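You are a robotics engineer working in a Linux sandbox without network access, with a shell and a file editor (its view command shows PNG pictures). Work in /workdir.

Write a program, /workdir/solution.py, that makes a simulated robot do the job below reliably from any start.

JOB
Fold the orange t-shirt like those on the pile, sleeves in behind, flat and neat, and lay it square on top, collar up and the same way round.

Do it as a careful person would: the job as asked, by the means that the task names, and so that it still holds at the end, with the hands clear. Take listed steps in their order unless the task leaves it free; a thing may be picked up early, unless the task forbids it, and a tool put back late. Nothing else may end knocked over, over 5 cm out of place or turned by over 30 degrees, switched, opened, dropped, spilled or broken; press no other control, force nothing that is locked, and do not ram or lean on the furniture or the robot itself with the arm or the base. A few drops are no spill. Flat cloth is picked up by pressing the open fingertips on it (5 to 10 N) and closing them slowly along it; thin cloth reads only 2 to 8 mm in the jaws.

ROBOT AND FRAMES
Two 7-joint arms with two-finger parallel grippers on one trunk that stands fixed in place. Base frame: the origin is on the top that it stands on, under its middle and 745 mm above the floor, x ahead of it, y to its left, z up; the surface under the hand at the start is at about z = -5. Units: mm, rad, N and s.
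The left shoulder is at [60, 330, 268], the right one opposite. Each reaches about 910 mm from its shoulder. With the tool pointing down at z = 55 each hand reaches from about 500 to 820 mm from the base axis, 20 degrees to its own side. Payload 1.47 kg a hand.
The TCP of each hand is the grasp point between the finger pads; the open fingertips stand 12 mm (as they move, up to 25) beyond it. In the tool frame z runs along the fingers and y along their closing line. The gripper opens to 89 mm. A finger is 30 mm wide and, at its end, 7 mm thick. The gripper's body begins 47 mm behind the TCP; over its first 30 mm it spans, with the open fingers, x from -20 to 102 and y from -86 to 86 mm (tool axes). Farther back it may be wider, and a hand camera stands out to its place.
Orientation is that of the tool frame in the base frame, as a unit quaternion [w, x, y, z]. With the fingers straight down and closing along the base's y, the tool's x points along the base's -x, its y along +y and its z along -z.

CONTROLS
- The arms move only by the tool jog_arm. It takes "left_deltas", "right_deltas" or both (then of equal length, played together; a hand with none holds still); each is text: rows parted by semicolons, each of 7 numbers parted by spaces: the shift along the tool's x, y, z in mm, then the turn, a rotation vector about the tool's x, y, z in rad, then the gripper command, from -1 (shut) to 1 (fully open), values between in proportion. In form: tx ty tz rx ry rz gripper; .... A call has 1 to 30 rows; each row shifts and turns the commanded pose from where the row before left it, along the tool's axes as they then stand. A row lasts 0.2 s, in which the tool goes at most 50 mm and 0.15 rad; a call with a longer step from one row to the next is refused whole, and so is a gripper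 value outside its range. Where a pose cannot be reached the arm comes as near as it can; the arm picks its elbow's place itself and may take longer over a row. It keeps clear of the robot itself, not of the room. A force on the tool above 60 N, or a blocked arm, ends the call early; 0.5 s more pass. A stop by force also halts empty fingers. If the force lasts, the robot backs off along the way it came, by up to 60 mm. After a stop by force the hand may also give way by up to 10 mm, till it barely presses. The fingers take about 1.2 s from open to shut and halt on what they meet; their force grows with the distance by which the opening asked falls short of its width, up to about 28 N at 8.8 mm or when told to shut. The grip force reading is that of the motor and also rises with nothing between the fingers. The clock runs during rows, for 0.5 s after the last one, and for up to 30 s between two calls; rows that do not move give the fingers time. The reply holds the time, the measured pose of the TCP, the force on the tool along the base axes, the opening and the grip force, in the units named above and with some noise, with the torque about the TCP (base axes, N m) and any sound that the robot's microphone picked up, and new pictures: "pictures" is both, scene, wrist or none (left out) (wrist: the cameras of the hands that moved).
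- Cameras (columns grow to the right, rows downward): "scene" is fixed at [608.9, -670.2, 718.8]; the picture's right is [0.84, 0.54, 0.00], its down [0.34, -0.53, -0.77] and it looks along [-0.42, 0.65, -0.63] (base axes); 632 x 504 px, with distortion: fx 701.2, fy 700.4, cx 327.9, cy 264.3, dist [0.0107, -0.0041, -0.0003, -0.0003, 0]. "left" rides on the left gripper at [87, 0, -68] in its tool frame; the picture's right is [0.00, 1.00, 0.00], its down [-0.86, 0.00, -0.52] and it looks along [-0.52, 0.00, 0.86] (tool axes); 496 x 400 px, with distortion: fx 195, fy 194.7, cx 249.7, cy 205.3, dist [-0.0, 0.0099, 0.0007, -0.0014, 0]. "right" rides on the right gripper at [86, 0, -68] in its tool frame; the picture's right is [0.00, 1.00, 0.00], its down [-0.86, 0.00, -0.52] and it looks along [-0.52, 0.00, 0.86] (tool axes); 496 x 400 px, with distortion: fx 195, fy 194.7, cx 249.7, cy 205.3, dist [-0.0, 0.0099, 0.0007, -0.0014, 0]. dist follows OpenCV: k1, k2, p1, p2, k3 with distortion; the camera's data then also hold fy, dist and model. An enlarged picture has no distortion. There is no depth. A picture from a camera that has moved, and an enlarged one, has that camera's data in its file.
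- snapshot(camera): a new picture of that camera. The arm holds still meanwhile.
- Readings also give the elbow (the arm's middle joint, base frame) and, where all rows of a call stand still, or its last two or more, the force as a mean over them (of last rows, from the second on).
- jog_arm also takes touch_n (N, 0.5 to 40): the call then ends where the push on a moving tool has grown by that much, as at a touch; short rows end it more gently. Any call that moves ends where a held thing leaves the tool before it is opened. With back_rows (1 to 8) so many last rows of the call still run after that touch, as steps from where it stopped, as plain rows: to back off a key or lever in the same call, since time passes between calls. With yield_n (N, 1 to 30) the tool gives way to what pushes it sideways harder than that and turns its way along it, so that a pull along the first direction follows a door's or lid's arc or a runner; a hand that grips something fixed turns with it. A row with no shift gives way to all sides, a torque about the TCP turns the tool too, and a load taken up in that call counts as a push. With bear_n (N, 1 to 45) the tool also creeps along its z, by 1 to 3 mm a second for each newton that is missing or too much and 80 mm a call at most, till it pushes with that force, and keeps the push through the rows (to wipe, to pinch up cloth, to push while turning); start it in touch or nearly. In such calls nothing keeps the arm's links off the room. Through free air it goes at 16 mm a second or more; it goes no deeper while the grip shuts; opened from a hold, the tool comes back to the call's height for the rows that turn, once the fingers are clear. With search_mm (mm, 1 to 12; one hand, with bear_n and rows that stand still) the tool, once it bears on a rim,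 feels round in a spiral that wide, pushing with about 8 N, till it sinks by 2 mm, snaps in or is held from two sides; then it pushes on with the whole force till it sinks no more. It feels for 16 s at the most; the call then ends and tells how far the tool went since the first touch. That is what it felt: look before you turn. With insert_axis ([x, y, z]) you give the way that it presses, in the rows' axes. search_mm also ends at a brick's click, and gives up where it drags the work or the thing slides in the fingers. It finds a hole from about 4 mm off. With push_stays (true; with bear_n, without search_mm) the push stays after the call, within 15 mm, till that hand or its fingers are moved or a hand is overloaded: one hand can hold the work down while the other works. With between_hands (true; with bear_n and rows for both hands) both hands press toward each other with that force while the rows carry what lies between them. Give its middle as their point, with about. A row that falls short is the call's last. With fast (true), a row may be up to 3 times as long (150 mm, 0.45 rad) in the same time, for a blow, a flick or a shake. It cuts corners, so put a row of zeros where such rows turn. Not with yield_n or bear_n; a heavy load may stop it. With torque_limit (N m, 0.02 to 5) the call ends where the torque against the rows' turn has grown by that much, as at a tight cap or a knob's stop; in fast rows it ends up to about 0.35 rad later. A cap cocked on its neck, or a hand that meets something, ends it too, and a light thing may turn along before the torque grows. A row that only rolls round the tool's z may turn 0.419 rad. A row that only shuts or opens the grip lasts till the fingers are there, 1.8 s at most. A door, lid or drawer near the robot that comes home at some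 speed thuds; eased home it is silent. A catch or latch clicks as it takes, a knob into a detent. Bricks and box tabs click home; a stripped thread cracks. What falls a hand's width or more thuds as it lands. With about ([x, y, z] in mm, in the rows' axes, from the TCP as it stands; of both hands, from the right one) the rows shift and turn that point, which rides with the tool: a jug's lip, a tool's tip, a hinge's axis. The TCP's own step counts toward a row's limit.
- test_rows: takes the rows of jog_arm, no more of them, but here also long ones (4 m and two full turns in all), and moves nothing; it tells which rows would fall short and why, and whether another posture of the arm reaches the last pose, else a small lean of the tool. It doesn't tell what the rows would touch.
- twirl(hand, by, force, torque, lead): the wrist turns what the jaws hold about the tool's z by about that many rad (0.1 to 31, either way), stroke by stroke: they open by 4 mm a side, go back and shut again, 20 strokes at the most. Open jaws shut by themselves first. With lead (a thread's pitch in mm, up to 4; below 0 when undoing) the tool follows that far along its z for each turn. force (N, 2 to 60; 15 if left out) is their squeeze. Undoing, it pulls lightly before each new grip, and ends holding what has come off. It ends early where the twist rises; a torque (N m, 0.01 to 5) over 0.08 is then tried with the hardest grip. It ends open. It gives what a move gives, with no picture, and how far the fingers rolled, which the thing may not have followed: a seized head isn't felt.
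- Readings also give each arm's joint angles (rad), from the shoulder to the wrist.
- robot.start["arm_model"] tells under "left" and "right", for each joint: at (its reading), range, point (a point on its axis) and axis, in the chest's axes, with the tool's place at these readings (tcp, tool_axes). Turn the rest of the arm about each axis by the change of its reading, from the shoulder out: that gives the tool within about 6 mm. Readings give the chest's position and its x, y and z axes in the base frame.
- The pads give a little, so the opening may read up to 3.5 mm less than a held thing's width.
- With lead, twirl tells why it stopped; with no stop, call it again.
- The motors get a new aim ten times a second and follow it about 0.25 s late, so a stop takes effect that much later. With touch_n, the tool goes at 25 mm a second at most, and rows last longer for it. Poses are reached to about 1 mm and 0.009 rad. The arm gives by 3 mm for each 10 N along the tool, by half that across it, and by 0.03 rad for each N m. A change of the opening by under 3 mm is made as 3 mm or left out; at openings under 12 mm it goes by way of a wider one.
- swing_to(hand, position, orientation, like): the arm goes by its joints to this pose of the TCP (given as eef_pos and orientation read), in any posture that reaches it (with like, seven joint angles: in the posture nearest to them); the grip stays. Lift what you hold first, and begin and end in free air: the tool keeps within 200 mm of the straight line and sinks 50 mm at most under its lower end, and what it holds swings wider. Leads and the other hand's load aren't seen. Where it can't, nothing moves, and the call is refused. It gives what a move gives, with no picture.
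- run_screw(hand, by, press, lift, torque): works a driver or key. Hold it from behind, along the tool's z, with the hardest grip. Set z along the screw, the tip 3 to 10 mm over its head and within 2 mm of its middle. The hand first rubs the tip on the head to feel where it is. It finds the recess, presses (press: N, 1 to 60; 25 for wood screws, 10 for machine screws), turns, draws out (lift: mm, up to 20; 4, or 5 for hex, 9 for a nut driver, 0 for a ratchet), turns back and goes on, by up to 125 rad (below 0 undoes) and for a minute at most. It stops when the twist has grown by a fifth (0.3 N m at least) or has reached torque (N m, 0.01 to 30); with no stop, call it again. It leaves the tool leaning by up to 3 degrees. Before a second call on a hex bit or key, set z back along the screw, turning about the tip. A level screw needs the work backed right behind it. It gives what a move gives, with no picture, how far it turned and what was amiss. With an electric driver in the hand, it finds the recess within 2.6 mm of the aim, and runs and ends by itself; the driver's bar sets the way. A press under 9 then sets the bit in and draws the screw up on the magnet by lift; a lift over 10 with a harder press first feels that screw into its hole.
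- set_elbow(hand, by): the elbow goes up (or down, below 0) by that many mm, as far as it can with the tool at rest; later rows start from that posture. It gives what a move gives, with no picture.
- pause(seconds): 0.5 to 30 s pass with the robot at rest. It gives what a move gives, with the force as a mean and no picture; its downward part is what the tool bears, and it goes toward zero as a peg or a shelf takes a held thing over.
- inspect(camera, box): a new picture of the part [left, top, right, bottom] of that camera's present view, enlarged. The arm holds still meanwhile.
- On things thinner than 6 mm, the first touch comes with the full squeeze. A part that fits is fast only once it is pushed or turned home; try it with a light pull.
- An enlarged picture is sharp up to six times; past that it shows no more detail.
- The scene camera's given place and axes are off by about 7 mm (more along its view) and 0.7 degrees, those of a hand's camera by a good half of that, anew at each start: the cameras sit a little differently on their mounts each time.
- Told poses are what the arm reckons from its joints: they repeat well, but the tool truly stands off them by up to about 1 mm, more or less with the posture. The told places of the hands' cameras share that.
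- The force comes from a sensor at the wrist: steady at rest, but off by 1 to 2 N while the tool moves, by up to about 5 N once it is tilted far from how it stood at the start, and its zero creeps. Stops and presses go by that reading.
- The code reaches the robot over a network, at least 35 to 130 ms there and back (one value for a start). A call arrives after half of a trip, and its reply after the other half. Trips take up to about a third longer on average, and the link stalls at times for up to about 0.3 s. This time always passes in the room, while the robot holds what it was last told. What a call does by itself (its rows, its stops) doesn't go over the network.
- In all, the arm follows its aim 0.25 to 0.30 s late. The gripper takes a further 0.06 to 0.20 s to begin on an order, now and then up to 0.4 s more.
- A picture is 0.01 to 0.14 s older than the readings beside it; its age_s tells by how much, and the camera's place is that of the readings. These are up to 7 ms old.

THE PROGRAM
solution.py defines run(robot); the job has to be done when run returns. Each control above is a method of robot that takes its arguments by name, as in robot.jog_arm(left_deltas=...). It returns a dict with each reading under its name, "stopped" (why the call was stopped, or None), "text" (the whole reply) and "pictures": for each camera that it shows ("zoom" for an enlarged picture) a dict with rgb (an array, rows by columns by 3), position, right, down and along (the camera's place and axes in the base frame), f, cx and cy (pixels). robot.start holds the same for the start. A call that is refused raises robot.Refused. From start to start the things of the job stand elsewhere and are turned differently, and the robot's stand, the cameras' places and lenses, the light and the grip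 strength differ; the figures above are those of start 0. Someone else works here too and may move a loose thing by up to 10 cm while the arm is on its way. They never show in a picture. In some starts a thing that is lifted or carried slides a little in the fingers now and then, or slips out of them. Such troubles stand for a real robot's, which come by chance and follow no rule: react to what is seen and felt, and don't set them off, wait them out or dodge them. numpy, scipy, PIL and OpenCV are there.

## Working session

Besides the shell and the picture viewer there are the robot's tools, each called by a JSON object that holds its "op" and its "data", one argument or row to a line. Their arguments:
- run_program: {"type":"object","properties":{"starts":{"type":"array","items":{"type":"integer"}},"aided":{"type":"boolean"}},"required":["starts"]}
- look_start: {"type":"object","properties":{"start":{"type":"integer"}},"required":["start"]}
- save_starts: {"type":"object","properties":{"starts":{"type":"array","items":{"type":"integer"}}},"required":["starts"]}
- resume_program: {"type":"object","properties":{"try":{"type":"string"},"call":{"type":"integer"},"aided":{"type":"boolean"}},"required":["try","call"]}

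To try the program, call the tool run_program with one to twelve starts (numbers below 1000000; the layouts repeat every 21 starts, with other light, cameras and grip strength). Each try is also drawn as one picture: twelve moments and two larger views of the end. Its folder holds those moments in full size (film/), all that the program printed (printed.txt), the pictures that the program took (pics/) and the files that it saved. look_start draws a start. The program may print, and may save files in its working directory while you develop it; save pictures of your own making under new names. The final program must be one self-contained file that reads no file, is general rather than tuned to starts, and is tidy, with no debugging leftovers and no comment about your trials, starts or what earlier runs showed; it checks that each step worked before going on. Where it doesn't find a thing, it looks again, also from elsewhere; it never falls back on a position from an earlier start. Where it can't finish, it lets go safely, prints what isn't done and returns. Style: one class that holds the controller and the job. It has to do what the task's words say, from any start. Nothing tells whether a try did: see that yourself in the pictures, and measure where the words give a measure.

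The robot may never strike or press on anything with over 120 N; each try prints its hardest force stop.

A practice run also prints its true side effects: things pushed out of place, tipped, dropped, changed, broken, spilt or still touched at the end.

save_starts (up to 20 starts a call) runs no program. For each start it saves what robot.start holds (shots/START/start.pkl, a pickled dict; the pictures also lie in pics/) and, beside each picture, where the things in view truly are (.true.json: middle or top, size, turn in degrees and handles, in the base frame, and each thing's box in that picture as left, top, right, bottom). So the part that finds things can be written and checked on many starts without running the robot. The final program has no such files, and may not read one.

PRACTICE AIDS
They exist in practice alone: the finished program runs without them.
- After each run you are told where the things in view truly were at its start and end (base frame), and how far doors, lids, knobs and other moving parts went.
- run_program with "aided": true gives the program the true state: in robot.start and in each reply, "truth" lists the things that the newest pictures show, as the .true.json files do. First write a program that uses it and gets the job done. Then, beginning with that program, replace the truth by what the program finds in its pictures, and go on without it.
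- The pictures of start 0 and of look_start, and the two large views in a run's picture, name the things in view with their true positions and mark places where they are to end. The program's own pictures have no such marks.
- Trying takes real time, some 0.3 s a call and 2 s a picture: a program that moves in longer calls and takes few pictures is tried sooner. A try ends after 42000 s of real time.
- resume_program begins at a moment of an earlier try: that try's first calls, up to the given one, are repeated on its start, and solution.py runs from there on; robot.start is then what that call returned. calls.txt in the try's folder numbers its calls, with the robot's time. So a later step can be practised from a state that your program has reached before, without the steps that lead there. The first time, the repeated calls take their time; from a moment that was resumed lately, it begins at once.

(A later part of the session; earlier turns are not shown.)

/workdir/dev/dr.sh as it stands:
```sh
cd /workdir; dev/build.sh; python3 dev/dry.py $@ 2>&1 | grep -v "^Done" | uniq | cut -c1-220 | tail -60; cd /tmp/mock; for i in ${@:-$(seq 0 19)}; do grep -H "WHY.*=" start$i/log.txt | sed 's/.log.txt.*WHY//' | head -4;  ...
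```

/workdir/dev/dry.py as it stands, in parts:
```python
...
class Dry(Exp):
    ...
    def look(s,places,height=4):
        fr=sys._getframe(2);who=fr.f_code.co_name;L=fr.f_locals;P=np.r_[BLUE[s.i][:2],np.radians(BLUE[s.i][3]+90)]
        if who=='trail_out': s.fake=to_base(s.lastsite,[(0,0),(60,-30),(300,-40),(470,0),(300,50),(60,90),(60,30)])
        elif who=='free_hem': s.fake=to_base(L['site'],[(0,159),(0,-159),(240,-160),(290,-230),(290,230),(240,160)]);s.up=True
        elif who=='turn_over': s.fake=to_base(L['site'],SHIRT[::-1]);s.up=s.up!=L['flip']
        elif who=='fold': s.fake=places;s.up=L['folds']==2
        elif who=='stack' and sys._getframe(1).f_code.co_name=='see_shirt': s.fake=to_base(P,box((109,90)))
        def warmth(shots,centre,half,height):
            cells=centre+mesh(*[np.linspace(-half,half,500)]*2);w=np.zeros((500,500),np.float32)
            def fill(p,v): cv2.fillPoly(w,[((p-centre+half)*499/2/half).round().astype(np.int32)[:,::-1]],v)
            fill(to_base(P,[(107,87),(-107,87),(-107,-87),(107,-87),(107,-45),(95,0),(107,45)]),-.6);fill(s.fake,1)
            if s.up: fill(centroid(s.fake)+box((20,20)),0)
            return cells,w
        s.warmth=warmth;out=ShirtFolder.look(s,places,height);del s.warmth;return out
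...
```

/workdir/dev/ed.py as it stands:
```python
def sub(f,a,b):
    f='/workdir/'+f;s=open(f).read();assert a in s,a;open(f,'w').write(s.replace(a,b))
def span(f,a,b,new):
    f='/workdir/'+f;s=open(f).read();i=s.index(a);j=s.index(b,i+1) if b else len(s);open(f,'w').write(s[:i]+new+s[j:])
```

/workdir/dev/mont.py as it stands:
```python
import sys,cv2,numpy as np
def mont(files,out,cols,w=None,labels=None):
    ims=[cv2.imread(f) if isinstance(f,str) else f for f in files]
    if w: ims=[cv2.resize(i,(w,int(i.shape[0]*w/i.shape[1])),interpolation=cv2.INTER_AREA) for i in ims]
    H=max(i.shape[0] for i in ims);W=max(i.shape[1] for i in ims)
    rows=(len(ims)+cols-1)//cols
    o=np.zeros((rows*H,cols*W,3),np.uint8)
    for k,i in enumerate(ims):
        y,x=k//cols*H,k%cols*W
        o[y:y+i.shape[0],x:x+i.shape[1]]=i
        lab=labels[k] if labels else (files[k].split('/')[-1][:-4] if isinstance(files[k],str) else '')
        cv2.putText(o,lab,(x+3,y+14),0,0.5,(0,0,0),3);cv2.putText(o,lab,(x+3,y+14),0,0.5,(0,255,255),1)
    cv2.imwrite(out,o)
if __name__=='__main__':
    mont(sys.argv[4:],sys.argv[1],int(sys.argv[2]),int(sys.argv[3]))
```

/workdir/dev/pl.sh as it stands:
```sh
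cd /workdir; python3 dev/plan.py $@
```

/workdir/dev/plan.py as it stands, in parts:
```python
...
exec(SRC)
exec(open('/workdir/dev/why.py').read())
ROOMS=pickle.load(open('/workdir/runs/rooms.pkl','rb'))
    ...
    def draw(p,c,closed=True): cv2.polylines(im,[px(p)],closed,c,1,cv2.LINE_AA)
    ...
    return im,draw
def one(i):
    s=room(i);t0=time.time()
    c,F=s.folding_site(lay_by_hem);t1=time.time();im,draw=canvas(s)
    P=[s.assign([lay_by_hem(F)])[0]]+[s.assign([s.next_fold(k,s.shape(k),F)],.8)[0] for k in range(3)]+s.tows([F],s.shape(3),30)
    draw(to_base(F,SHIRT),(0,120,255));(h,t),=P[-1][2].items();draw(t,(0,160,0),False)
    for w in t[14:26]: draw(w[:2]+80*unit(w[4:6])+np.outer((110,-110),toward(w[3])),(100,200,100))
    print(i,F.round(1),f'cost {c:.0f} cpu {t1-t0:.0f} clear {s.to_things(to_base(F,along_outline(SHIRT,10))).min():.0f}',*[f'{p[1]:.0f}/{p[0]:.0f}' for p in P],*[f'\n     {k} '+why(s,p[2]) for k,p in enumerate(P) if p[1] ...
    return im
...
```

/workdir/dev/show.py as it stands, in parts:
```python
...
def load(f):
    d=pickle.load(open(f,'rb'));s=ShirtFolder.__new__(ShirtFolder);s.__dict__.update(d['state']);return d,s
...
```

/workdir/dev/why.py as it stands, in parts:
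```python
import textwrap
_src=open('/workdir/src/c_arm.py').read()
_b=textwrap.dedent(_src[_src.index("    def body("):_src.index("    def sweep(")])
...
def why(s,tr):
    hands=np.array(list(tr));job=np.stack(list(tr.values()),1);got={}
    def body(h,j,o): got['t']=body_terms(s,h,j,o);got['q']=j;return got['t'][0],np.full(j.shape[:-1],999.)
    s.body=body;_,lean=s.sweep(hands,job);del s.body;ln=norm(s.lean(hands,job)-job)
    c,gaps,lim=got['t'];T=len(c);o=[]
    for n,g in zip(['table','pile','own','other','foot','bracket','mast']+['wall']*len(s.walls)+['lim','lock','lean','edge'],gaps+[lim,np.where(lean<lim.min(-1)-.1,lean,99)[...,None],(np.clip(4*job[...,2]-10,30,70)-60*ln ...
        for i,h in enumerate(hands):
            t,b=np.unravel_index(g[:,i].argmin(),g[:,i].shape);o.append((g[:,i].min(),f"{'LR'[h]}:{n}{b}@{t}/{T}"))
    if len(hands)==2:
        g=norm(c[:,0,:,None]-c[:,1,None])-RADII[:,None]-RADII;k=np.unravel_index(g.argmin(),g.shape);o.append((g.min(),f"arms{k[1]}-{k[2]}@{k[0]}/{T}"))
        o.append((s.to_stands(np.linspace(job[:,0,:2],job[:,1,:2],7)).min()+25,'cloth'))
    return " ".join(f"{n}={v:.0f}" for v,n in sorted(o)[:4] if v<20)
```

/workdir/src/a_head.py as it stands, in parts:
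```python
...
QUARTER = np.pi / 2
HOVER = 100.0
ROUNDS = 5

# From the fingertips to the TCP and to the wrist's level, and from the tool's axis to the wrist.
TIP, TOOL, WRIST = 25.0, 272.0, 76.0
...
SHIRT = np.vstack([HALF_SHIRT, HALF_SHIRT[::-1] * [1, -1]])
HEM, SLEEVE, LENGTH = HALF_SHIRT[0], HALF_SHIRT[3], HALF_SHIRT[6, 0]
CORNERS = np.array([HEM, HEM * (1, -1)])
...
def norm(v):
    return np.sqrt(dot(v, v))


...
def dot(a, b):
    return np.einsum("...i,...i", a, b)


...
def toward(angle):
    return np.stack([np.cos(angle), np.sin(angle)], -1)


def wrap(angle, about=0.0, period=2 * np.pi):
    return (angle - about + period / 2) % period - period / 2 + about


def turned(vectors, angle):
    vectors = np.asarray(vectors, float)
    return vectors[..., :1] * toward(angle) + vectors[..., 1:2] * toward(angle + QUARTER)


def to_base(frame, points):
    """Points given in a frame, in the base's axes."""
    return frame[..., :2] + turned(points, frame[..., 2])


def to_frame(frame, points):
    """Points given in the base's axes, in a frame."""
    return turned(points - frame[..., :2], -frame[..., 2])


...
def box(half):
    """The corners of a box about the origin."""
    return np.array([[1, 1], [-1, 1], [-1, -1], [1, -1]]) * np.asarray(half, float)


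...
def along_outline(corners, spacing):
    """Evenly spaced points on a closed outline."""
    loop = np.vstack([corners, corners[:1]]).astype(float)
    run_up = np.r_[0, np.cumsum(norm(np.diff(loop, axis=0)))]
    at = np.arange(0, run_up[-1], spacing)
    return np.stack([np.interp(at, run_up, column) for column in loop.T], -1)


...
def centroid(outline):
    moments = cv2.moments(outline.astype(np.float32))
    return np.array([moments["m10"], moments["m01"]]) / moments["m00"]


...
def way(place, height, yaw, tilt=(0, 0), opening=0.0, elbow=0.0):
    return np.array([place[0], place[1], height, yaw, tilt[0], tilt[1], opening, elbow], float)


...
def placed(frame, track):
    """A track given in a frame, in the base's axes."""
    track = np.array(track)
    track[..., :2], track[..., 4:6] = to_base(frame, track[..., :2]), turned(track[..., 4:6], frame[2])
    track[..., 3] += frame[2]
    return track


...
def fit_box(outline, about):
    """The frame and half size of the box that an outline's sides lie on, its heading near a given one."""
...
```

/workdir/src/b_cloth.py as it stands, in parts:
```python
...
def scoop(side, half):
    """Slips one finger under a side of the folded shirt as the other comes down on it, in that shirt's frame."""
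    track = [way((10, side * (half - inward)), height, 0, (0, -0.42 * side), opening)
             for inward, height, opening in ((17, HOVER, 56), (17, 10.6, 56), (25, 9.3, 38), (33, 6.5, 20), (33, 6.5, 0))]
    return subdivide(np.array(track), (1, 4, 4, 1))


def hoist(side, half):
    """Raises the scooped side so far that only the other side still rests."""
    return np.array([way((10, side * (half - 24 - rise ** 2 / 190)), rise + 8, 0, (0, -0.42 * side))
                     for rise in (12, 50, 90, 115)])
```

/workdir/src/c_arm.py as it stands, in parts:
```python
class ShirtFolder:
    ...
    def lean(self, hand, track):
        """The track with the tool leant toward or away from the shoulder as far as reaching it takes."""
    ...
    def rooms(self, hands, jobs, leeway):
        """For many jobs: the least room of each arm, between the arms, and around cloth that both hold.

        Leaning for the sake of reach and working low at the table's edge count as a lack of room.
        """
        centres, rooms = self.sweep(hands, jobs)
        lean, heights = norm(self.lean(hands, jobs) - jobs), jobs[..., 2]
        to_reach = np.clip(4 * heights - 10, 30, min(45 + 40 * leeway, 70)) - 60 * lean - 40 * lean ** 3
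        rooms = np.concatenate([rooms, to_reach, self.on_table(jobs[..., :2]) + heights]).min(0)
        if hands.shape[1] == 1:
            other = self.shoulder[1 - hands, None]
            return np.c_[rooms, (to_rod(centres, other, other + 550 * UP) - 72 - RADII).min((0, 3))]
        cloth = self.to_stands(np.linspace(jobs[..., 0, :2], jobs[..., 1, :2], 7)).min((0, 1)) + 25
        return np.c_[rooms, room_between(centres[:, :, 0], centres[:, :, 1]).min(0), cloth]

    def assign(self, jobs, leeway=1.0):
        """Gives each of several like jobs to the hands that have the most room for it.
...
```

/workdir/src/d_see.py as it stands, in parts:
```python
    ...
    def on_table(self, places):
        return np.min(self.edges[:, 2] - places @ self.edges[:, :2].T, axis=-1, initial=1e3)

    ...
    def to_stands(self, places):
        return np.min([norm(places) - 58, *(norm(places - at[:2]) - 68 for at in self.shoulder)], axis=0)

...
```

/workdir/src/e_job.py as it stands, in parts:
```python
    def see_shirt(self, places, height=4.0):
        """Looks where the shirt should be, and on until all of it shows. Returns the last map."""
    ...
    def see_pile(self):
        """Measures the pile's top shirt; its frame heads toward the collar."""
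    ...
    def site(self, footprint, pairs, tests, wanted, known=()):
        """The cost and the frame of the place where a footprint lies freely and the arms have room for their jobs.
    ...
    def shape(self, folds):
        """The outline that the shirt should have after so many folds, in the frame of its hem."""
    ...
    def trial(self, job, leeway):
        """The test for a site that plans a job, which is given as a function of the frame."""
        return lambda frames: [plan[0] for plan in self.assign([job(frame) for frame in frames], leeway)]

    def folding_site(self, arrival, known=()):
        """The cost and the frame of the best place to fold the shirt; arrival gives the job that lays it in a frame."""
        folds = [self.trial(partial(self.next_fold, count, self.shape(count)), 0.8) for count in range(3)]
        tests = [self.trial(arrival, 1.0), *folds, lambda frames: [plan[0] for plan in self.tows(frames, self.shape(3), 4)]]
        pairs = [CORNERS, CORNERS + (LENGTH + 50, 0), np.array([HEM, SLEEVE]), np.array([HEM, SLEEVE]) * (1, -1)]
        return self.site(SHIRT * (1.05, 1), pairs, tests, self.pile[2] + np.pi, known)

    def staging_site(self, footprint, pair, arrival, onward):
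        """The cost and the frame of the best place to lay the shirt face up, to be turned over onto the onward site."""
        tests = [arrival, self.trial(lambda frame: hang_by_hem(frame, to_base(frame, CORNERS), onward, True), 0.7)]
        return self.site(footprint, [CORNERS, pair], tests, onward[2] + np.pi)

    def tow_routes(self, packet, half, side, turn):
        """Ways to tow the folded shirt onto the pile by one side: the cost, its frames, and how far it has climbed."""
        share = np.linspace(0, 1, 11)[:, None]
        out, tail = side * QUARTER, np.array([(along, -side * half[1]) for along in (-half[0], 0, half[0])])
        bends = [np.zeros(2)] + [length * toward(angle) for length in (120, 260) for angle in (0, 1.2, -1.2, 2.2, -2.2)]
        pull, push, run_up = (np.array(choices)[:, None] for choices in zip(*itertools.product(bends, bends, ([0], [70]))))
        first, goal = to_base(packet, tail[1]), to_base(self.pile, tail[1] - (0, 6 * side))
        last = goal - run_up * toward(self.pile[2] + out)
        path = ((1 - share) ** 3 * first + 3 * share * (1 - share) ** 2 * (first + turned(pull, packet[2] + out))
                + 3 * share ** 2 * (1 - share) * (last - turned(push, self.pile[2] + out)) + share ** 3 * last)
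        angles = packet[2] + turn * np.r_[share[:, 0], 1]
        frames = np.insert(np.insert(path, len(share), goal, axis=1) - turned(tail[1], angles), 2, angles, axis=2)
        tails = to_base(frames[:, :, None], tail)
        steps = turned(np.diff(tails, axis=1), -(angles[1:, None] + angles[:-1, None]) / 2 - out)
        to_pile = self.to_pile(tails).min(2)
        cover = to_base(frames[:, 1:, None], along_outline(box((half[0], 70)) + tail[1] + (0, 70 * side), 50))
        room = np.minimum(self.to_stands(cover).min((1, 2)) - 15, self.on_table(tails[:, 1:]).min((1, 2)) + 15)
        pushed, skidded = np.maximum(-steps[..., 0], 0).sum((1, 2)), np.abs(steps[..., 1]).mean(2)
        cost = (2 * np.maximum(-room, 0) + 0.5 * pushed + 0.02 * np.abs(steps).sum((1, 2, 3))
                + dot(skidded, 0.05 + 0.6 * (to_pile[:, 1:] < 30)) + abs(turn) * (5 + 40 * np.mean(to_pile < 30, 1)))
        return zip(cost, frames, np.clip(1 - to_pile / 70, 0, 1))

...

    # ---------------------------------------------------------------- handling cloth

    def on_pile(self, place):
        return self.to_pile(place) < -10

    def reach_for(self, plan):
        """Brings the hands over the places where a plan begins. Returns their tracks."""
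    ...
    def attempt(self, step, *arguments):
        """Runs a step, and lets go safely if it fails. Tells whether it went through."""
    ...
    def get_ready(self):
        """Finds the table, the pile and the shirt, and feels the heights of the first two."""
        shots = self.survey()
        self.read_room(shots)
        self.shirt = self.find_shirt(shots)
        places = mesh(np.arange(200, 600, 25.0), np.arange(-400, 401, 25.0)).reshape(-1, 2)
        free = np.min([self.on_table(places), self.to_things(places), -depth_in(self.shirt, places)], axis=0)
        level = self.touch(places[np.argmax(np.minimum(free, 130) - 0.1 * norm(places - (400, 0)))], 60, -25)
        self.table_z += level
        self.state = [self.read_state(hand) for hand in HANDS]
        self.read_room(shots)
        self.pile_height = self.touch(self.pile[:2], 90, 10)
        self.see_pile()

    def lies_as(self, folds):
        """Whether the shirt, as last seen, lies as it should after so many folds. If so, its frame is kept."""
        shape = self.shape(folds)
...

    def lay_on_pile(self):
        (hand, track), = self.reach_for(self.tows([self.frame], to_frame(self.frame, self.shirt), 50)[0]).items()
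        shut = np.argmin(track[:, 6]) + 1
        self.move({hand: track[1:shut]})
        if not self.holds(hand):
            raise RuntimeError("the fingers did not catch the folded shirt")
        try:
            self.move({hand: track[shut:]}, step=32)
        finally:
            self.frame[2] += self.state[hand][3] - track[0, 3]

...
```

View /workdir/dev/m.png

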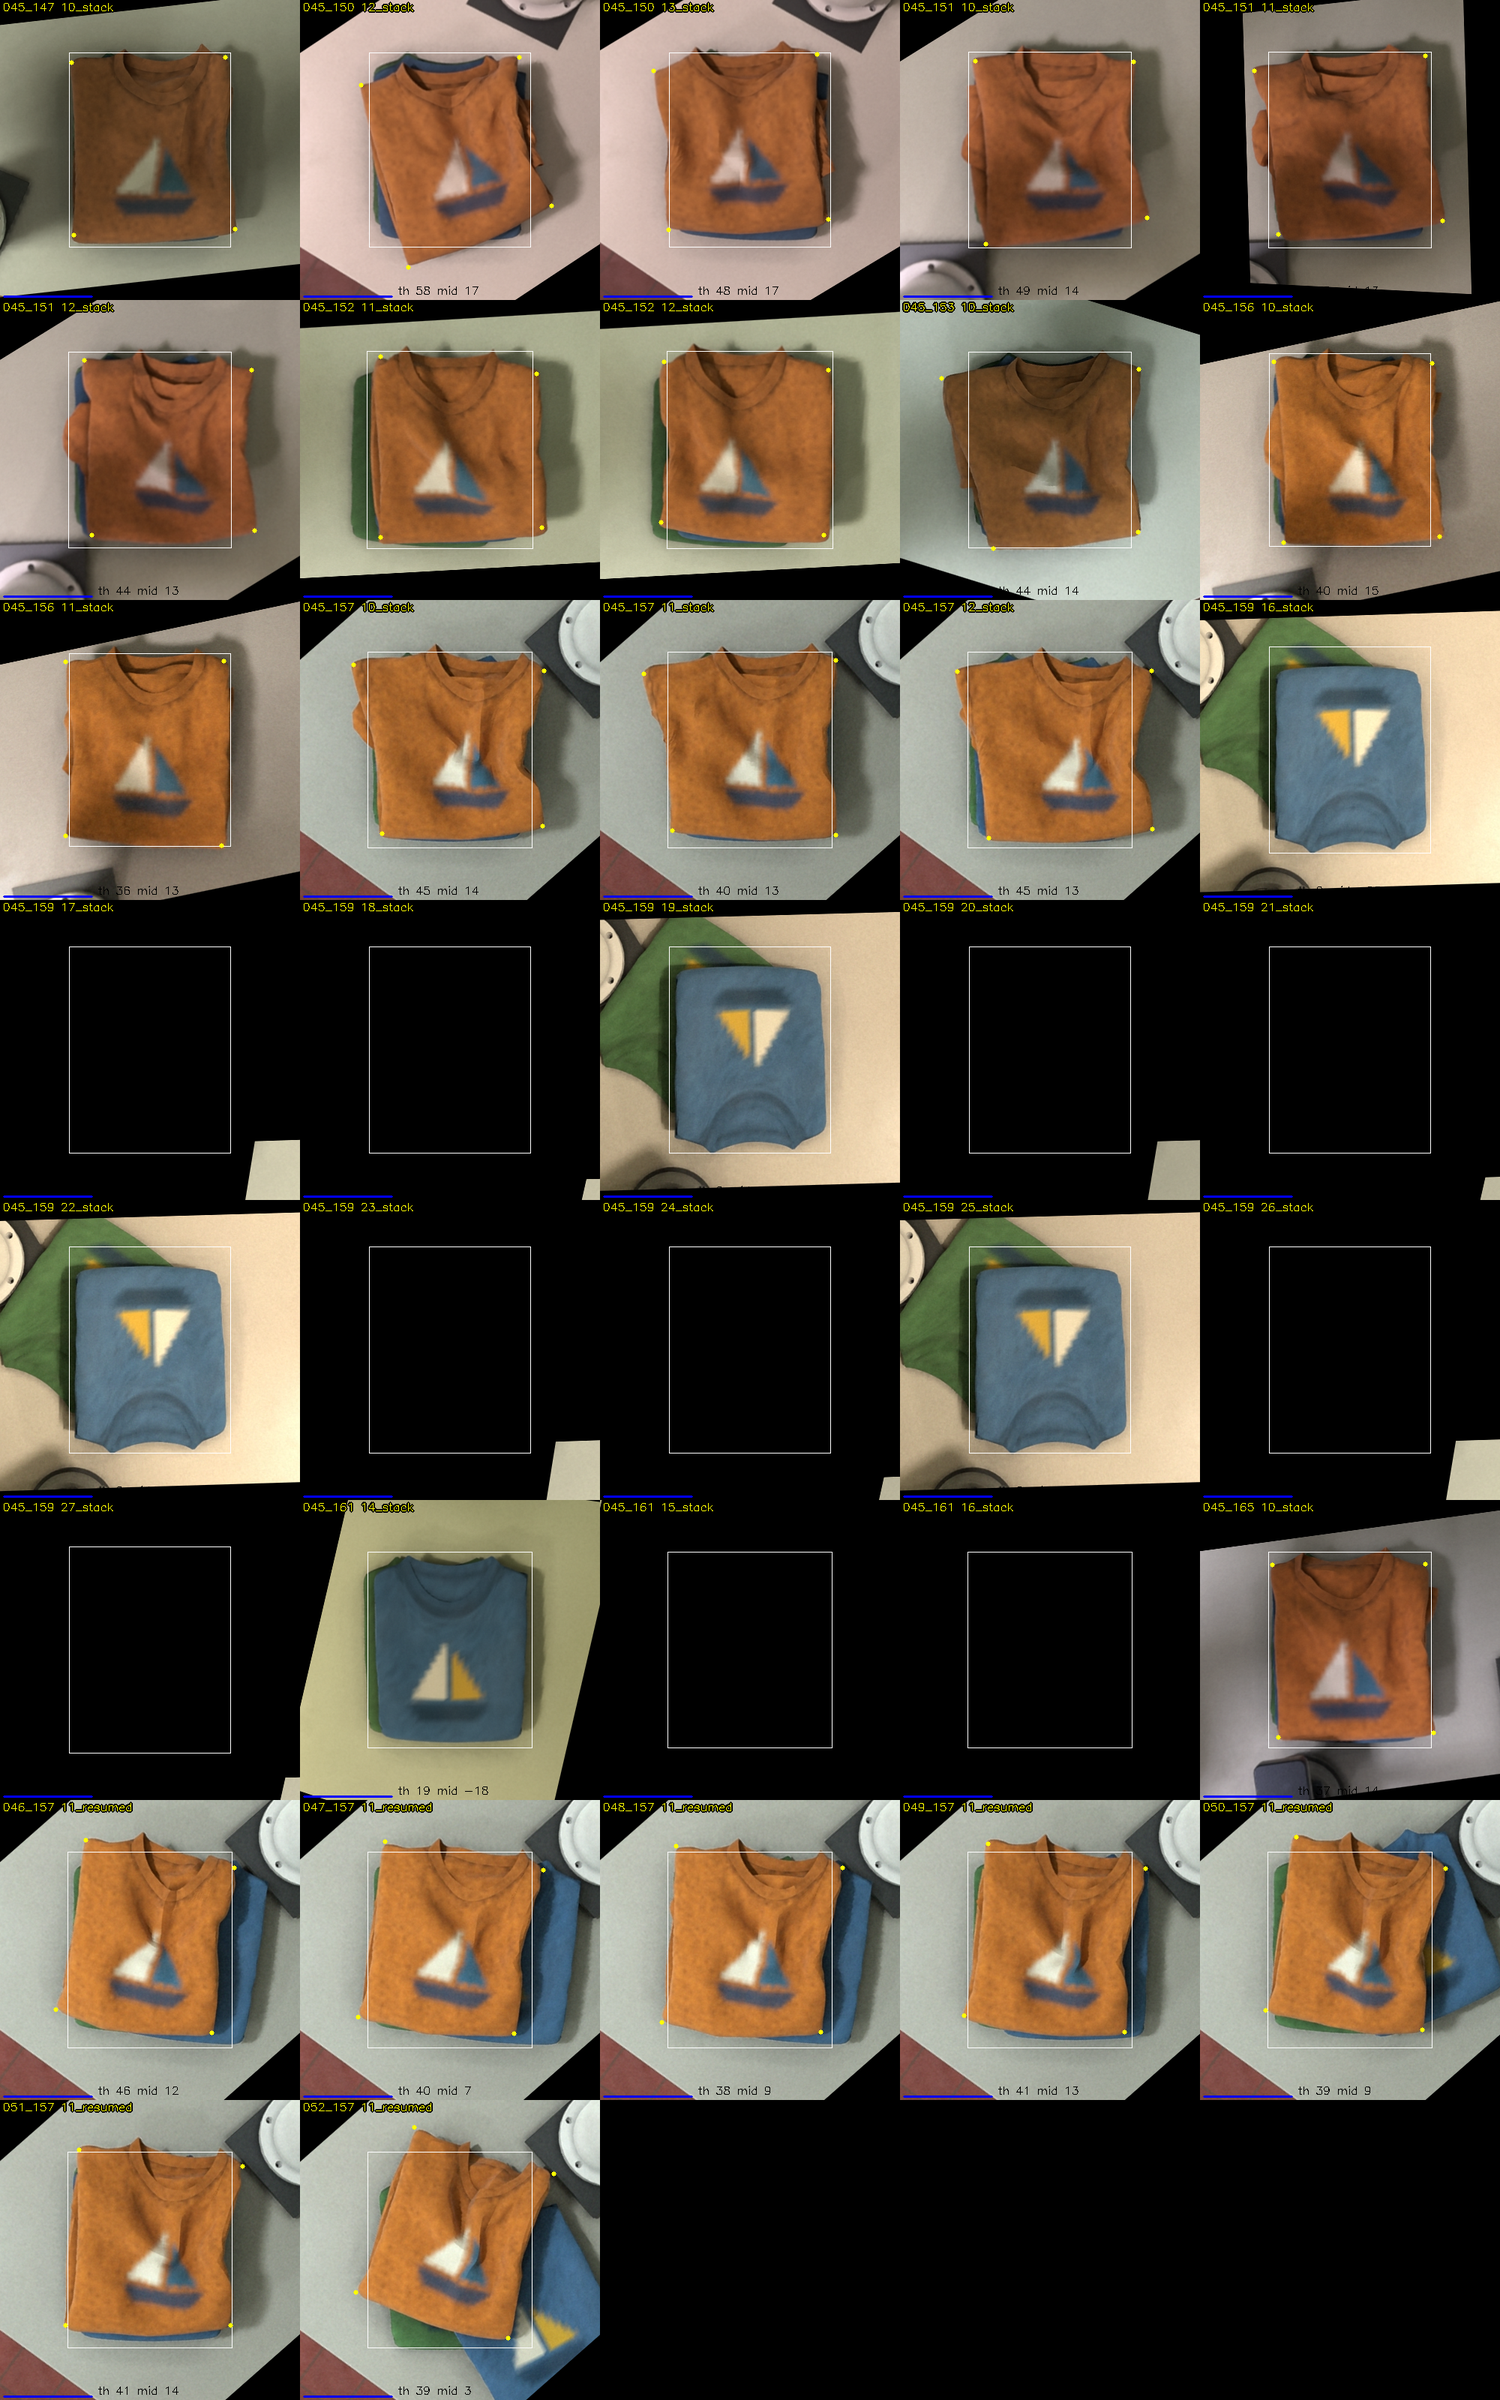

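```bash
cd /workdir && ls old; for d in runs/0[0-4][0-9]_start*; do n=${d:5:3}; [ "$n" = "$p" ] && continue; p=$n; echo "$d $(ls $d | grep -v -E '^(calls|film|log|pics|printed|solution)' | tail -4 | tr '\n' ' ') :: $(grep -o -E 'def (carry|lay_on_pile|stack|place|tow|scoop|transfer)[a-z_]*' $d/solution.py | tr '\n' ' ')"; done | cut -c1-200
```

```text
src_042
src_043
src_045
runs/003_start0 a.pkl b.pkl  :: 
runs/004_start0 left.pkl right.pkl  :: 
runs/005_start12 left.pkl right.pkl  :: 
runs/006_start4  :: 
runs/007_start0  :: 
runs/008_start0  :: 
runs/009_start0 flat.pkl  :: 
runs/010_start0 flat.pkl  :: 
runs/011_start0 a_sleeves.pkl b_flat.pkl c_side-1.pkl c_side1.pkl  :: 
runs/012_start0  :: 
runs/013_start0 d_cross.pkl  :: 
runs/014_start0 d_cross.pkl  :: 
runs/015_start0  :: 
runs/016_start0 e_end.pkl  :: 
runs/017_start0 e_end.pkl  :: 
runs/018_start0 e_end.pkl  :: 
runs/019_start0 hang0.pkl hang1.pkl hang2.pkl laid.pkl  :: 
runs/020_start0 survey.pkl  :: def toward 
runs/021_start10 survey.pkl  :: def toward 
runs/022_start0 survey.pkl  :: def toward 
runs/023_start0 01_see_pile.pkl 02_spread.pkl 03_trail_out.pkl 04_lay_by_ends.pkl  :: def toward def placed def stack 
runs/024_start109 05_shake_out.pkl 06_spread.pkl 07_trail_out.pkl 08_free_hem.pkl  :: def toward def placed def stack def stack 
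runs/025_start4  :: def toward def placed def stack def scoop 
runs/026_start9  :: def toward def placed def stack def scoop 
runs/027_start4 10_resumed.pkl  :: def toward def placed def stack def scoop 
runs/028_start9 06_brush.pkl 07_brush.pkl 08_brush.pkl  :: def toward def placed def stack def scoop 
runs/029_start4 10_resumed.pkl  :: def toward def placed def stack def scoop 
runs/030_start9  :: def toward def placed def stack def scoop 
runs/031_start4 10_resumed.pkl  :: def toward def placed def stack def scoop def carry 
runs/032_start4 10_resumed.pkl  :: def toward def placed def stack def scoop def carry 
runs/033_start4 10_resumed.pkl  :: def toward def placed def stack def scoop def carry 
runs/034_start4 10_resumed.pkl  :: def toward def placed def stack def scoop def tow 
runs/035_start4 10_resumed.pkl 11_resumed.pkl  :: def toward def placed def stack def scoop def tow 
runs/036_start9 06_brush.pkl 07_brush.pkl 08_brush.pkl  :: def toward def placed def stack def scoop def tow 
runs/037_start4 10_resumed.pkl 11_resumed.pkl  :: def toward def placed def stack def scoop def tow 
runs/038_start4 10_resumed.pkl  :: def toward def placed def stack def scoop def tow 
runs/039_start4 10_resumed.pkl  :: def toward def placed def stack def scoop def tow 
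runs/040_start4 10_resumed.pkl 11_resumed.pkl  :: def toward def placed def stack def scoop def tow 
runs/041_start0 coll.pkl  :: def toward def placed def stack 
runs/042_start0 coll.pkl  :: def toward def placed def stack 
runs/043_start126 04_free_hem.pkl 05_turn_over.pkl 06_fold.pkl 07_fold.pkl  :: def toward def placed def scoop def tow_routes def tow def lay_on_pile def stack 
runs/044_start30 data.pkl  :: def toward def placed def scoop def tow_routes def tow def lay_on_pile def stack 
runs/045_start147 07_fold.pkl 08_fold.pkl 09_see_pile.pkl 10_stack.pkl  :: def toward def placed def carry def scoop def tow_routes def tows def lay_on_pile def stack 
runs/046_start157 10_see_pile.pkl 11_resumed.pkl  :: def toward def placed def carry def scoop def tow_routes def tows def lay_on_pile def stack def scoop def tow_routes def tows 
runs/047_start157 10_see_pile.pkl 11_resumed.pkl  :: def toward def placed def carry def scoop def tow_routes def tows def lay_on_pile def stack def scoop def tow_routes def tows 
runs/048_start157 10_see_pile.pkl 11_resumed.pkl  :: def toward def placed def carry def scoop def tow_routes def tows def lay_on_pile def stack def scoop def tow_routes def tows 
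runs/049_start157 10_see_pile.pkl 11_resumed.pkl  :: def toward def placed def carry def scoop def tow_routes def tows def lay_on_pile def stack def scoop def tow_routes def tows 
```

```bash
cd /workdir && sed -n '/^class Exp/,$p' runs/033_start4/solution.py | cut -c1-220 | head -60; grep -n "^PLAN\|^P = \|^MODE\|^VAR" runs/02[5-9]_start4/solution.py runs/03[1-3]_start4/solution.py | cut -c1-200; python3 - <<'E'
import sys,glob,pickle;sys.path.insert(0,'/workdir/dev')
from mont import mont
import cv2
F=sorted(glob.glob('runs/0[234][0-9]_start4/1[01]_resumed.pkl'))
mont([cv2.resize(pickle.load(open(f,'rb'))['pic']['rgb'][...,::-1],(330,300)) for f in F],'dev/m.png',5,labels=[f[5:8]+f[-15:-12] for f in F])
E
```

```text
class Exp(Dev):
    def resumed(s, n):
        if n in (25, 9, 51): return s.brush(n)
        packet, half = fit_box(s.shirt, {4: .9, 30: .9, 21: -.95}[n])
        edge, goal, top = {31: (-QUARTER, s.pile, s.pile_height), 32: (np.pi, np.array([400, -150, 1.5]), 0), 33: (0, s.pile, s.pile_height)}[RUN]
        pts = turned(to_frame(packet, s.shirt), -edge); mid = pts[np.abs(pts[:, 1]) < 15, 0]
        t = carry(packet, goal, top, edge, mid.max(), -mid.min(), .35)
        room, tr = s.assign([t]); (h, t), = tr.items(); s.robot.log(f"{room} {h} {norm(t[0,4:6])} {mid.max()} {mid.min()} {half}")
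        s.approach(tr, 100); s.move({h: [raised(t[0], 45), *t[:13]]}, pictures="both")
        s.move({h: t[13:16]}, pictures="both"); s.move({h: t[16:18]}, step=25, pictures="wrist")
        s.move({h: t[18:]})
        s.see_shirt(to_base(goal, box(s.pile_half + 20)), top + 14)
    def brush(s, n):
        hem = np.array([497, 193, -2.17]); shirt, gap = fit_outline(SHIRT, s.shirt, hem)
        for hs in ((8, 5), (3, 3)):
            for side, z in zip((1, -1), hs):
                room, tr = s.assign([placed(shirt, [way((330, 105 * side), z, 0), way((295, 265 * side), z, 0), way((290, 280 * side), 60, 0)])]); s.robot.log(f"room {room}")
                s.approach(tr, 100); s.move({h: [raised(t[0], 25), t[0]] for h, t in tr.items()}); s.move({h: t[1:] for h, t in tr.items()}, step=20)
            outline, _ = s.see_shirt(to_base(shirt, SHIRT)); shirt, gap = fit_outline(SHIRT, outline, shirt)
```

View /workdir/dev/m.png

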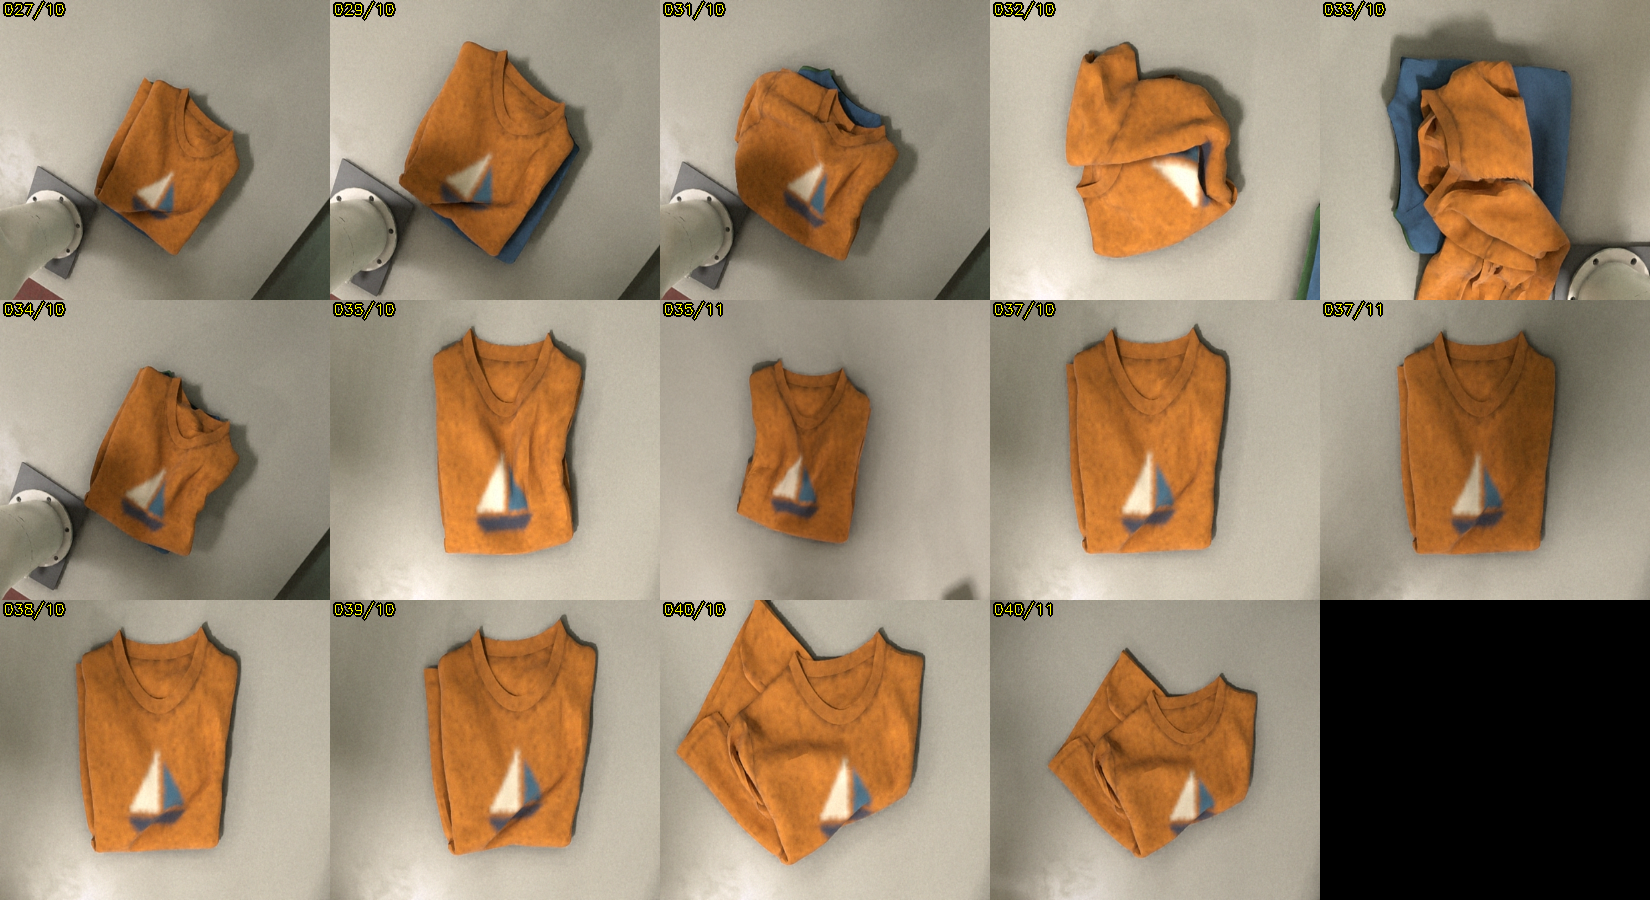

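```bash
cd /workdir && cat > /tmp/e.py <<'E'
import sys;sys.path.insert(0,'/workdir/dev')
from ed import *
span('src/c_arm.py','        lean, heights = norm(self.lean(hands, jobs)','        if hands.shape[1] == 1:','''        most_lean = np.where(np.minimum.accumulate(jobs[..., 6]) > 0, 0.17, 0.55) + 0.3 * min(leeway, 1)
        to_reach = 35 - 35 * (norm(self.lean(hands, jobs) - jobs) / most_lean) ** 1.5
        rooms = np.concatenate([rooms, to_reach, self.on_table(jobs[..., :2]) + jobs[..., 2]]).min(0)
''')
sub('src/b_cloth.py','for rise in (12, 50, 90, 115)]','for rise in (12, 40, 65, 90)]')
span('src/e_job.py','    def folding_site(','    def staging_site(','''    def folding_site(self, arrival, known=()):
        """The cost and the frame of the best place to fold the shirt; arrival gives the job that lays it in a frame."""
        def departure(frames):
            packets = np.c_[to_base(frames, centroid(self.shape(3))), frames[:, 2] + np.pi]
            return np.minimum(self.tow_costs(packets, self.pile), 130)

        folds = [self.trial(partial(self.next_fold, count, self.shape(count)), 0.8) for count in range(3)]
        pairs = [CORNERS, CORNERS + (LENGTH + 50, 0), np.array([HEM, SLEEVE]), np.array([HEM, SLEEVE]) * (1, -1)]
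        return self.site(SHIRT * (1.05, 1), pairs, [self.trial(arrival, 1.0), *folds, departure], self.pile[2] + np.pi, known)

''')
span('src/e_job.py','    def tow_routes(','    # ---------------------------------------------------------------- handling','''    def tow_routes(self, packet, goal, side, turn):
        """Ways to tow the folded shirt to a goal by one side: the cost, its frames, and how near the pile it is in each."""
        share, half = np.linspace(0, 1, 11)[:, None], self.pile_half
        out, tail = side * QUARTER, np.array([(along, -side * half[1]) for along in (-half[0], 0, half[0])])
        bends = [np.zeros(2)] + [length * toward(angle) for length in (120, 260) for angle in (0, 1.2, -1.2, 2.2, -2.2)]
        pull, push, run_up = (np.array(choices)[:, None] for choices in zip(*itertools.product(bends, bends, ([0], [70]))))
        first, final = to_base(packet, tail[1]), to_base(goal, tail[1] - (0, 6 * side))
        last = final - run_up * toward(goal[2] + out)
        path = ((1 - share) ** 3 * first + 3 * share * (1 - share) ** 2 * (first + turned(pull, packet[2] + out))
                + 3 * share ** 2 * (1 - share) * (last - turned(push, goal[2] + out)) + share ** 3 * last)
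        angles = packet[2] + turn * np.r_[share[:, 0], 1]
        frames = np.insert(np.insert(path, len(share), final, axis=1) - turned(tail[1], angles), 2, angles, axis=2)
        tails = to_base(frames[:, :, None], tail)
        steps = turned(np.diff(tails, axis=1), -(angles[1:, None] + angles[:-1, None]) / 2 - out)
        to_pile = self.to_pile(tails).min(2)
        cover = to_base(frames[:, 1:, None], along_outline(box((half[0], 70)) + tail[1] + (0, 70 * side), 50))
        room = np.minimum(self.to_stands(cover).min((1, 2)) - 15, self.on_table(tails[:, 1:]).min((1, 2)) + 15)
        pushed, skidded = np.maximum(-steps[..., 0], 0).sum((1, 2)), np.abs(steps[..., 1]).mean(2)
        cost = (2 * np.maximum(-room, 0) + 0.5 * pushed + 0.02 * np.abs(steps).sum((1, 2, 3))
                + dot(skidded, 0.05 + 0.6 * (to_pile[:, 1:] < 30)) + abs(turn) * (5 + 40 * np.mean(to_pile < 30, 1)))
        return zip(cost, frames, np.clip(1.5 - to_pile / 70, 0, 1))

    def tows(self, packets, goals, outline, variety):
        """For pairs of frames, the best plan to tow a folded shirt of some outline from the first to the second."""
        waist, costs, jobs = outline[np.abs(outline[:, 0] - 10) < 15, 1], [], []
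        step_up = way((0, 0), self.pile_height + 2, 0)
        for (packet, goal), side in itertools.product(zip(*np.broadcast_arrays(packets, goals)), (1, -1)):
            rise = np.vstack([scoop(side, (side * waist).max()), hoist(side, (side * waist).max())])
            least = wrap(goal[2] - packet[2])
            routes = sorted([*self.tow_routes(packet, goal, side, least),
                             *self.tow_routes(packet, goal, side, least - np.copysign(2 * np.pi, least))],
                            key=lambda route: route[0])
            for rank in range(variety):
                cost, frames, near = routes[rank + 200 * rank ** 3 // variety ** 3]
                beyond = np.r_[to_base(goal, (0, 5 * side)), frames[-1, 2]]
                costs.append(cost)
                jobs.append(np.vstack([placed(packet, rise[:-1]) + self.on_pile(packet[:2]) * step_up,
                                       [placed(frame, rise[-1]) for frame in frames] + np.outer(CLIMB * near, step_up),
                                       placed(beyond, rise[-2::-1]) + self.on_pile(goal[:2]) * step_up]))
        plans = self.assign([job[:, None] for job in jobs], 0)
        totals = np.add(costs, [plan[0] for plan in plans]).reshape(-1, 2 * variety)
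        return [(row.min(), *plans[2 * variety * pair + row.argmin()][1:]) for pair, row in enumerate(totals)]

    def tow_costs(self, packets, goals):
        return np.array([plan[0] for plan in self.tows(packets, goals, along_outline(box(self.pile_half), 10), 4)])

''')
span('src/e_job.py','    def lay_on_pile(','        shut = np.argmin','''    def packet(self):
        """The frame of the folded shirt, heading toward its collar."""
        return fit_box(self.shirt, self.frame[2] + np.pi)[0]

    def line_up(self):
        """Where the pile is hard to get at from where the folded shirt lies, tows it to a better place first."""
        direct, = self.tow_costs([self.packet()], self.pile)
        if direct > 90:
            tests = [partial(self.tow_costs, goals=self.pile), partial(self.tow_costs, self.packet())]
            cost, stage = self.site(box(self.pile_half), [np.zeros((2, 2)), box(self.pile_half)[::2]], tests, self.pile[2])
            if cost < direct:
                self.attempt(self.tow, stage)
                self.see_shirt(to_base(stage, box(self.pile_half + 10)), 14)
                if not self.lies_as(3):
                    raise RuntimeError("the folded shirt came undone")

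    def tow(self, goal):
        plan, = self.tows([self.packet()], goal, to_frame(self.packet(), self.shirt), 50)
        (hand, track), = self.reach_for(plan).items()
''')
sub('src/e_job.py','''        self.see_pile()
        for _ in range(4):
            self.attempt(self.lay_on_pile)''','''        self.see_pile()
        self.line_up()
        for _ in range(4):
            self.attempt(self.tow, self.pile)''')
sub('src/a_head.py','ROUNDS = 5\n','ROUNDS = 5\nCLIMB = 1.25\n')
sub('dev/plan.py',"s.tows([F],s.shape(3),30)","TOWS(s,F,draw)")
sub('dev/plan.py',"def one(i):",'''def TOWS(s,F,draw):
    s.frame=F;s.shirt=to_base(F,s.shape(3));out=[]
    def tow(goal):
        out.extend(s.tows([s.packet()],goal,to_frame(s.packet(),s.shirt),50));s.shirt=to_base(goal,along_outline(box(s.pile_half),2));s.frame=goal+(0,0,np.pi)
    s.tow=tow;s.see_shirt=lambda *a:0;s.lies_as=lambda k:True
    d=s.tow_costs([s.packet()],s.pile)[0];t0=time.time();s.line_up();print(f'   direct {d:.0f} cpu {time.time()-t0:.0f}')
    if out: draw(s.shirt,(200,0,200));draw(list(out[0][2].values())[0],(200,0,200),False)
    tow(s.pile);return out
def one(i):''')
sub('dev/why.py',"(np.clip(4*job[...,2]-10,30,70)-60*ln-40*ln**3)","(35-35*(ln/(np.where(np.minimum.accumulate(job[...,6])>0,.17,.55)+.25*(len(job)<30)))**1.5)")
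sub('dev/dry.py',"        elif who=='stack'","        elif who=='line_up': s.fake=to_base(L['stage'],box((109,90)))\n        elif who=='stack'")
E
python3 /tmp/e.py; time python3 dev/plan.py 1 3 5 10 12 14 15 18 19 16 0 31 36 8 40
```

```text
   direct 355 cpu 61
1 [ 384.2 -372.5    1.8] cost 258 cpu 33 clear 25 15/17 20/6 19/6 13/19 35/20 18/49
   direct 620 cpu 67
3 [ 343.  -377.6    1.7] cost 322 cpu 34 clear 34 -6/68 6/29 16/9 12/18 35/39 -4/103 
     0 L:edge0@3/23=-6 L:lean0@5/23=-5 R:lim3@14/23=11 R:own8@14/23=20 
     5 R:lean0@39/43=1 R:other12@40/43=5
   direct 61 cpu 0
5 [428.  232.8   4.1] cost 372 cpu 24 clear -1 1/39 10/13 8/32 -1/64 22/61 
     0 R:pile1@18/23=1 arms17-11@22/23=11 L:lean0@0/23=20 
     3 L:pile1@17/22=-1 R:pile1@17/22=4 arms8-6@5/22=15 R:bracket8@2/22=16
   direct 479 cpu 69
10 [ 458.7 -347.2    1.9] cost 235 cpu 35 clear 97 16/12 22/7 21/8 16/18 21/52 6/58
   direct 233 cpu 63
12 [ 368.2 -433.     1.7] cost 349 cpu 32 clear 21 0/52 17/13 18/4 7/34 35/28 14/46 
     0 L:lean0@5/23=0 L:edge0@3/23=0 R:lim3@12/23=16
   direct 73 cpu 0
14 [426.6 230.2   4.1] cost 313 cpu 21 clear 11 -1/42 16/9 7/34 12/22 22/73 
     0 R:pile1@18/23=-1 arms16-11@22/23=14
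   direct 181 cpu 64
15 [ 135.1 -195.7    1. ] cost 489 cpu 22 clear 2 0/75 6/44 7/19 7/37 34/30 22/56 
     0 L:bracket1@14/23=0 R:lim3@17/23=2 L:wall13@0/23=6 L:foot1@15/23=7
   direct 118 cpu 66
18 [503.5 -69.5   2.1] cost 260 cpu 38 clear -14 17/16 22/3 9/26 11/18 15/24 22/34
   direct 479 cpu 65
19 [ 335.8 -416.1    1.7] cost 317 cpu 32 clear 8 1/40 18/12 20/5 10/27 35/29 15/35 
     0 L:lean0@5/23=-2 L:edge0@3/23=5 R:lim3@13/23=10 R:own8@13/23=12
   direct 243 cpu 67
16 [ 433.6 -192.9    1.9] cost 200 cpu 50 clear 54 19/4 14/12 17/19 14/12 14/30 22/75
   direct 111 cpu 60
0 [ 515.1 -161.2    2.3] cost 159 cpu 44 clear 65 22/2 19/3 15/8 19/10 17/26 22/51
   direct 555 cpu 67
31 [ 473.4 -315.1    2. ] cost 224 cpu 32 clear 85 17/11 23/3 22/5 14/11 23/56 6/58
Still running in the background as job /tmp/bash_jobs.1000/5ec5c2dc6f92 (pid 11067).
```

View /workdir/dev/m.png

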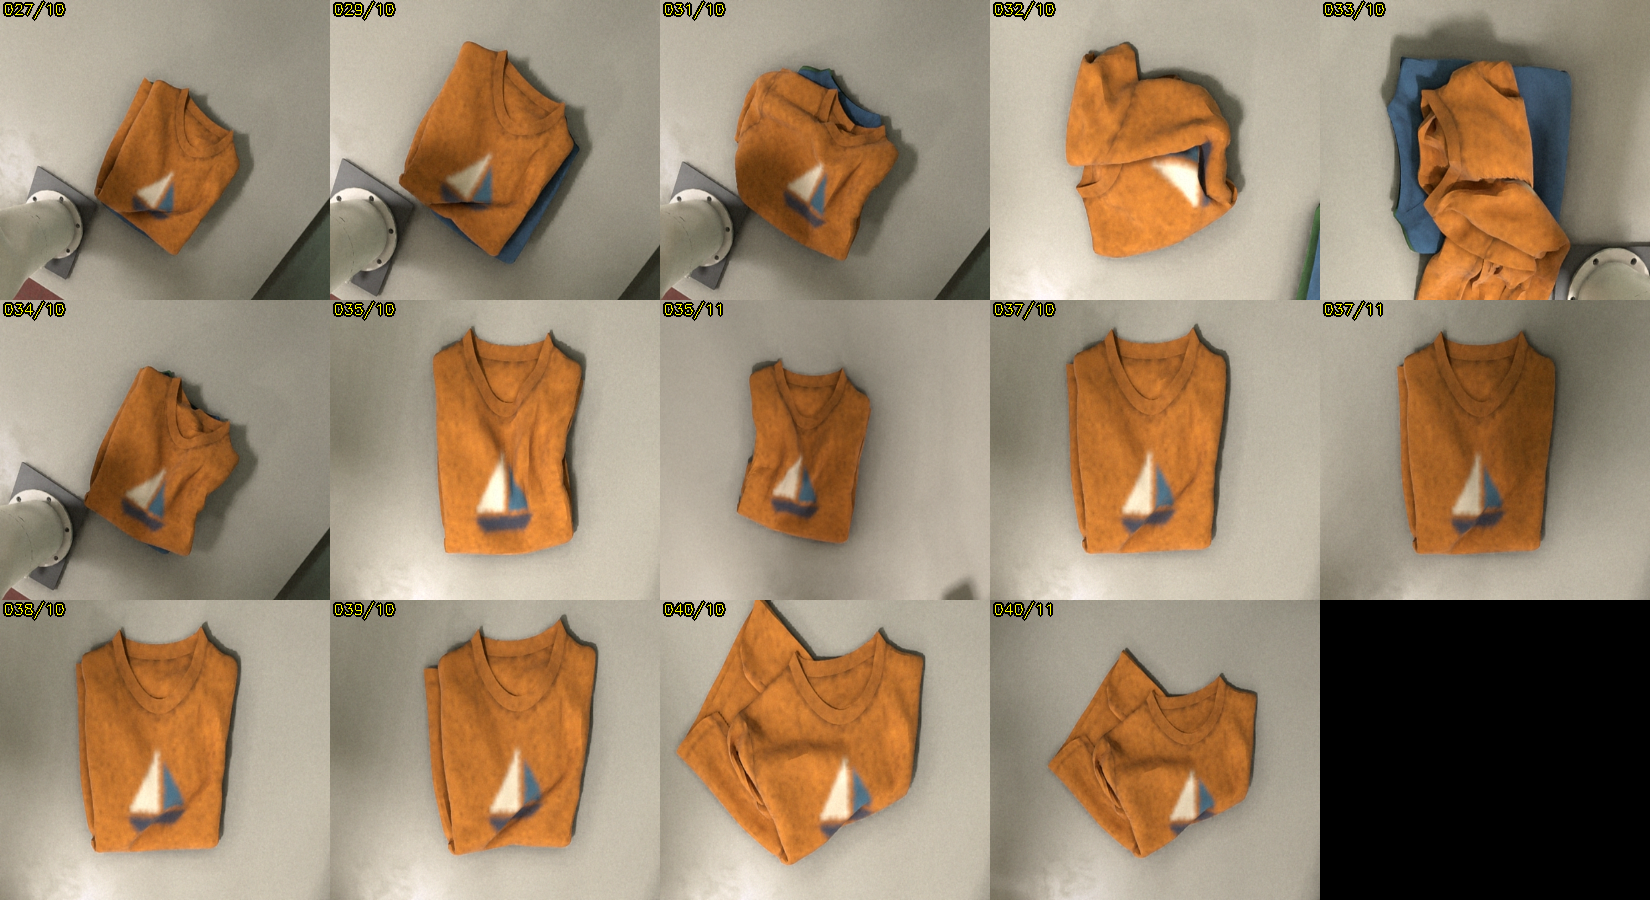

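```bash
J=/tmp/bash_jobs.1000/5ec5c2dc6f92; while [ ! -f $J/rc ]; do sleep 3; done; tail -8 $J/stdout
```

```text
36 [ 138.5 -188.7    1. ] cost 492 cpu 24 clear 1 -1/58 10/36 7/19 4/38 30/30 22/56 
     0 L:bracket0@14/23=-1 L:mast8@15/23=3 L:foot1@15/23=6 R:lim3@17/23=10 
     3 R:lim3@16/22=4 L:other4@18/22=13 L:wall13@3/22=16 arms6-8@5/22=20
   direct 63 cpu 61
8 [415.9 155.7   4.4] cost 198 cpu 39 clear 51 20/8 14/26 20/5 12/12 35/13 22/46
   direct 545 cpu 64
40 [ 332.6 -434.6    1.7] cost 307 cpu 31 clear 25 5/48 14/26 20/3 9/40 35/32 15/35 
     0 L:lean0@5/23=2 L:edge0@3/23=6 R:own8@13/23=6 R:lim3@13/23=10
```

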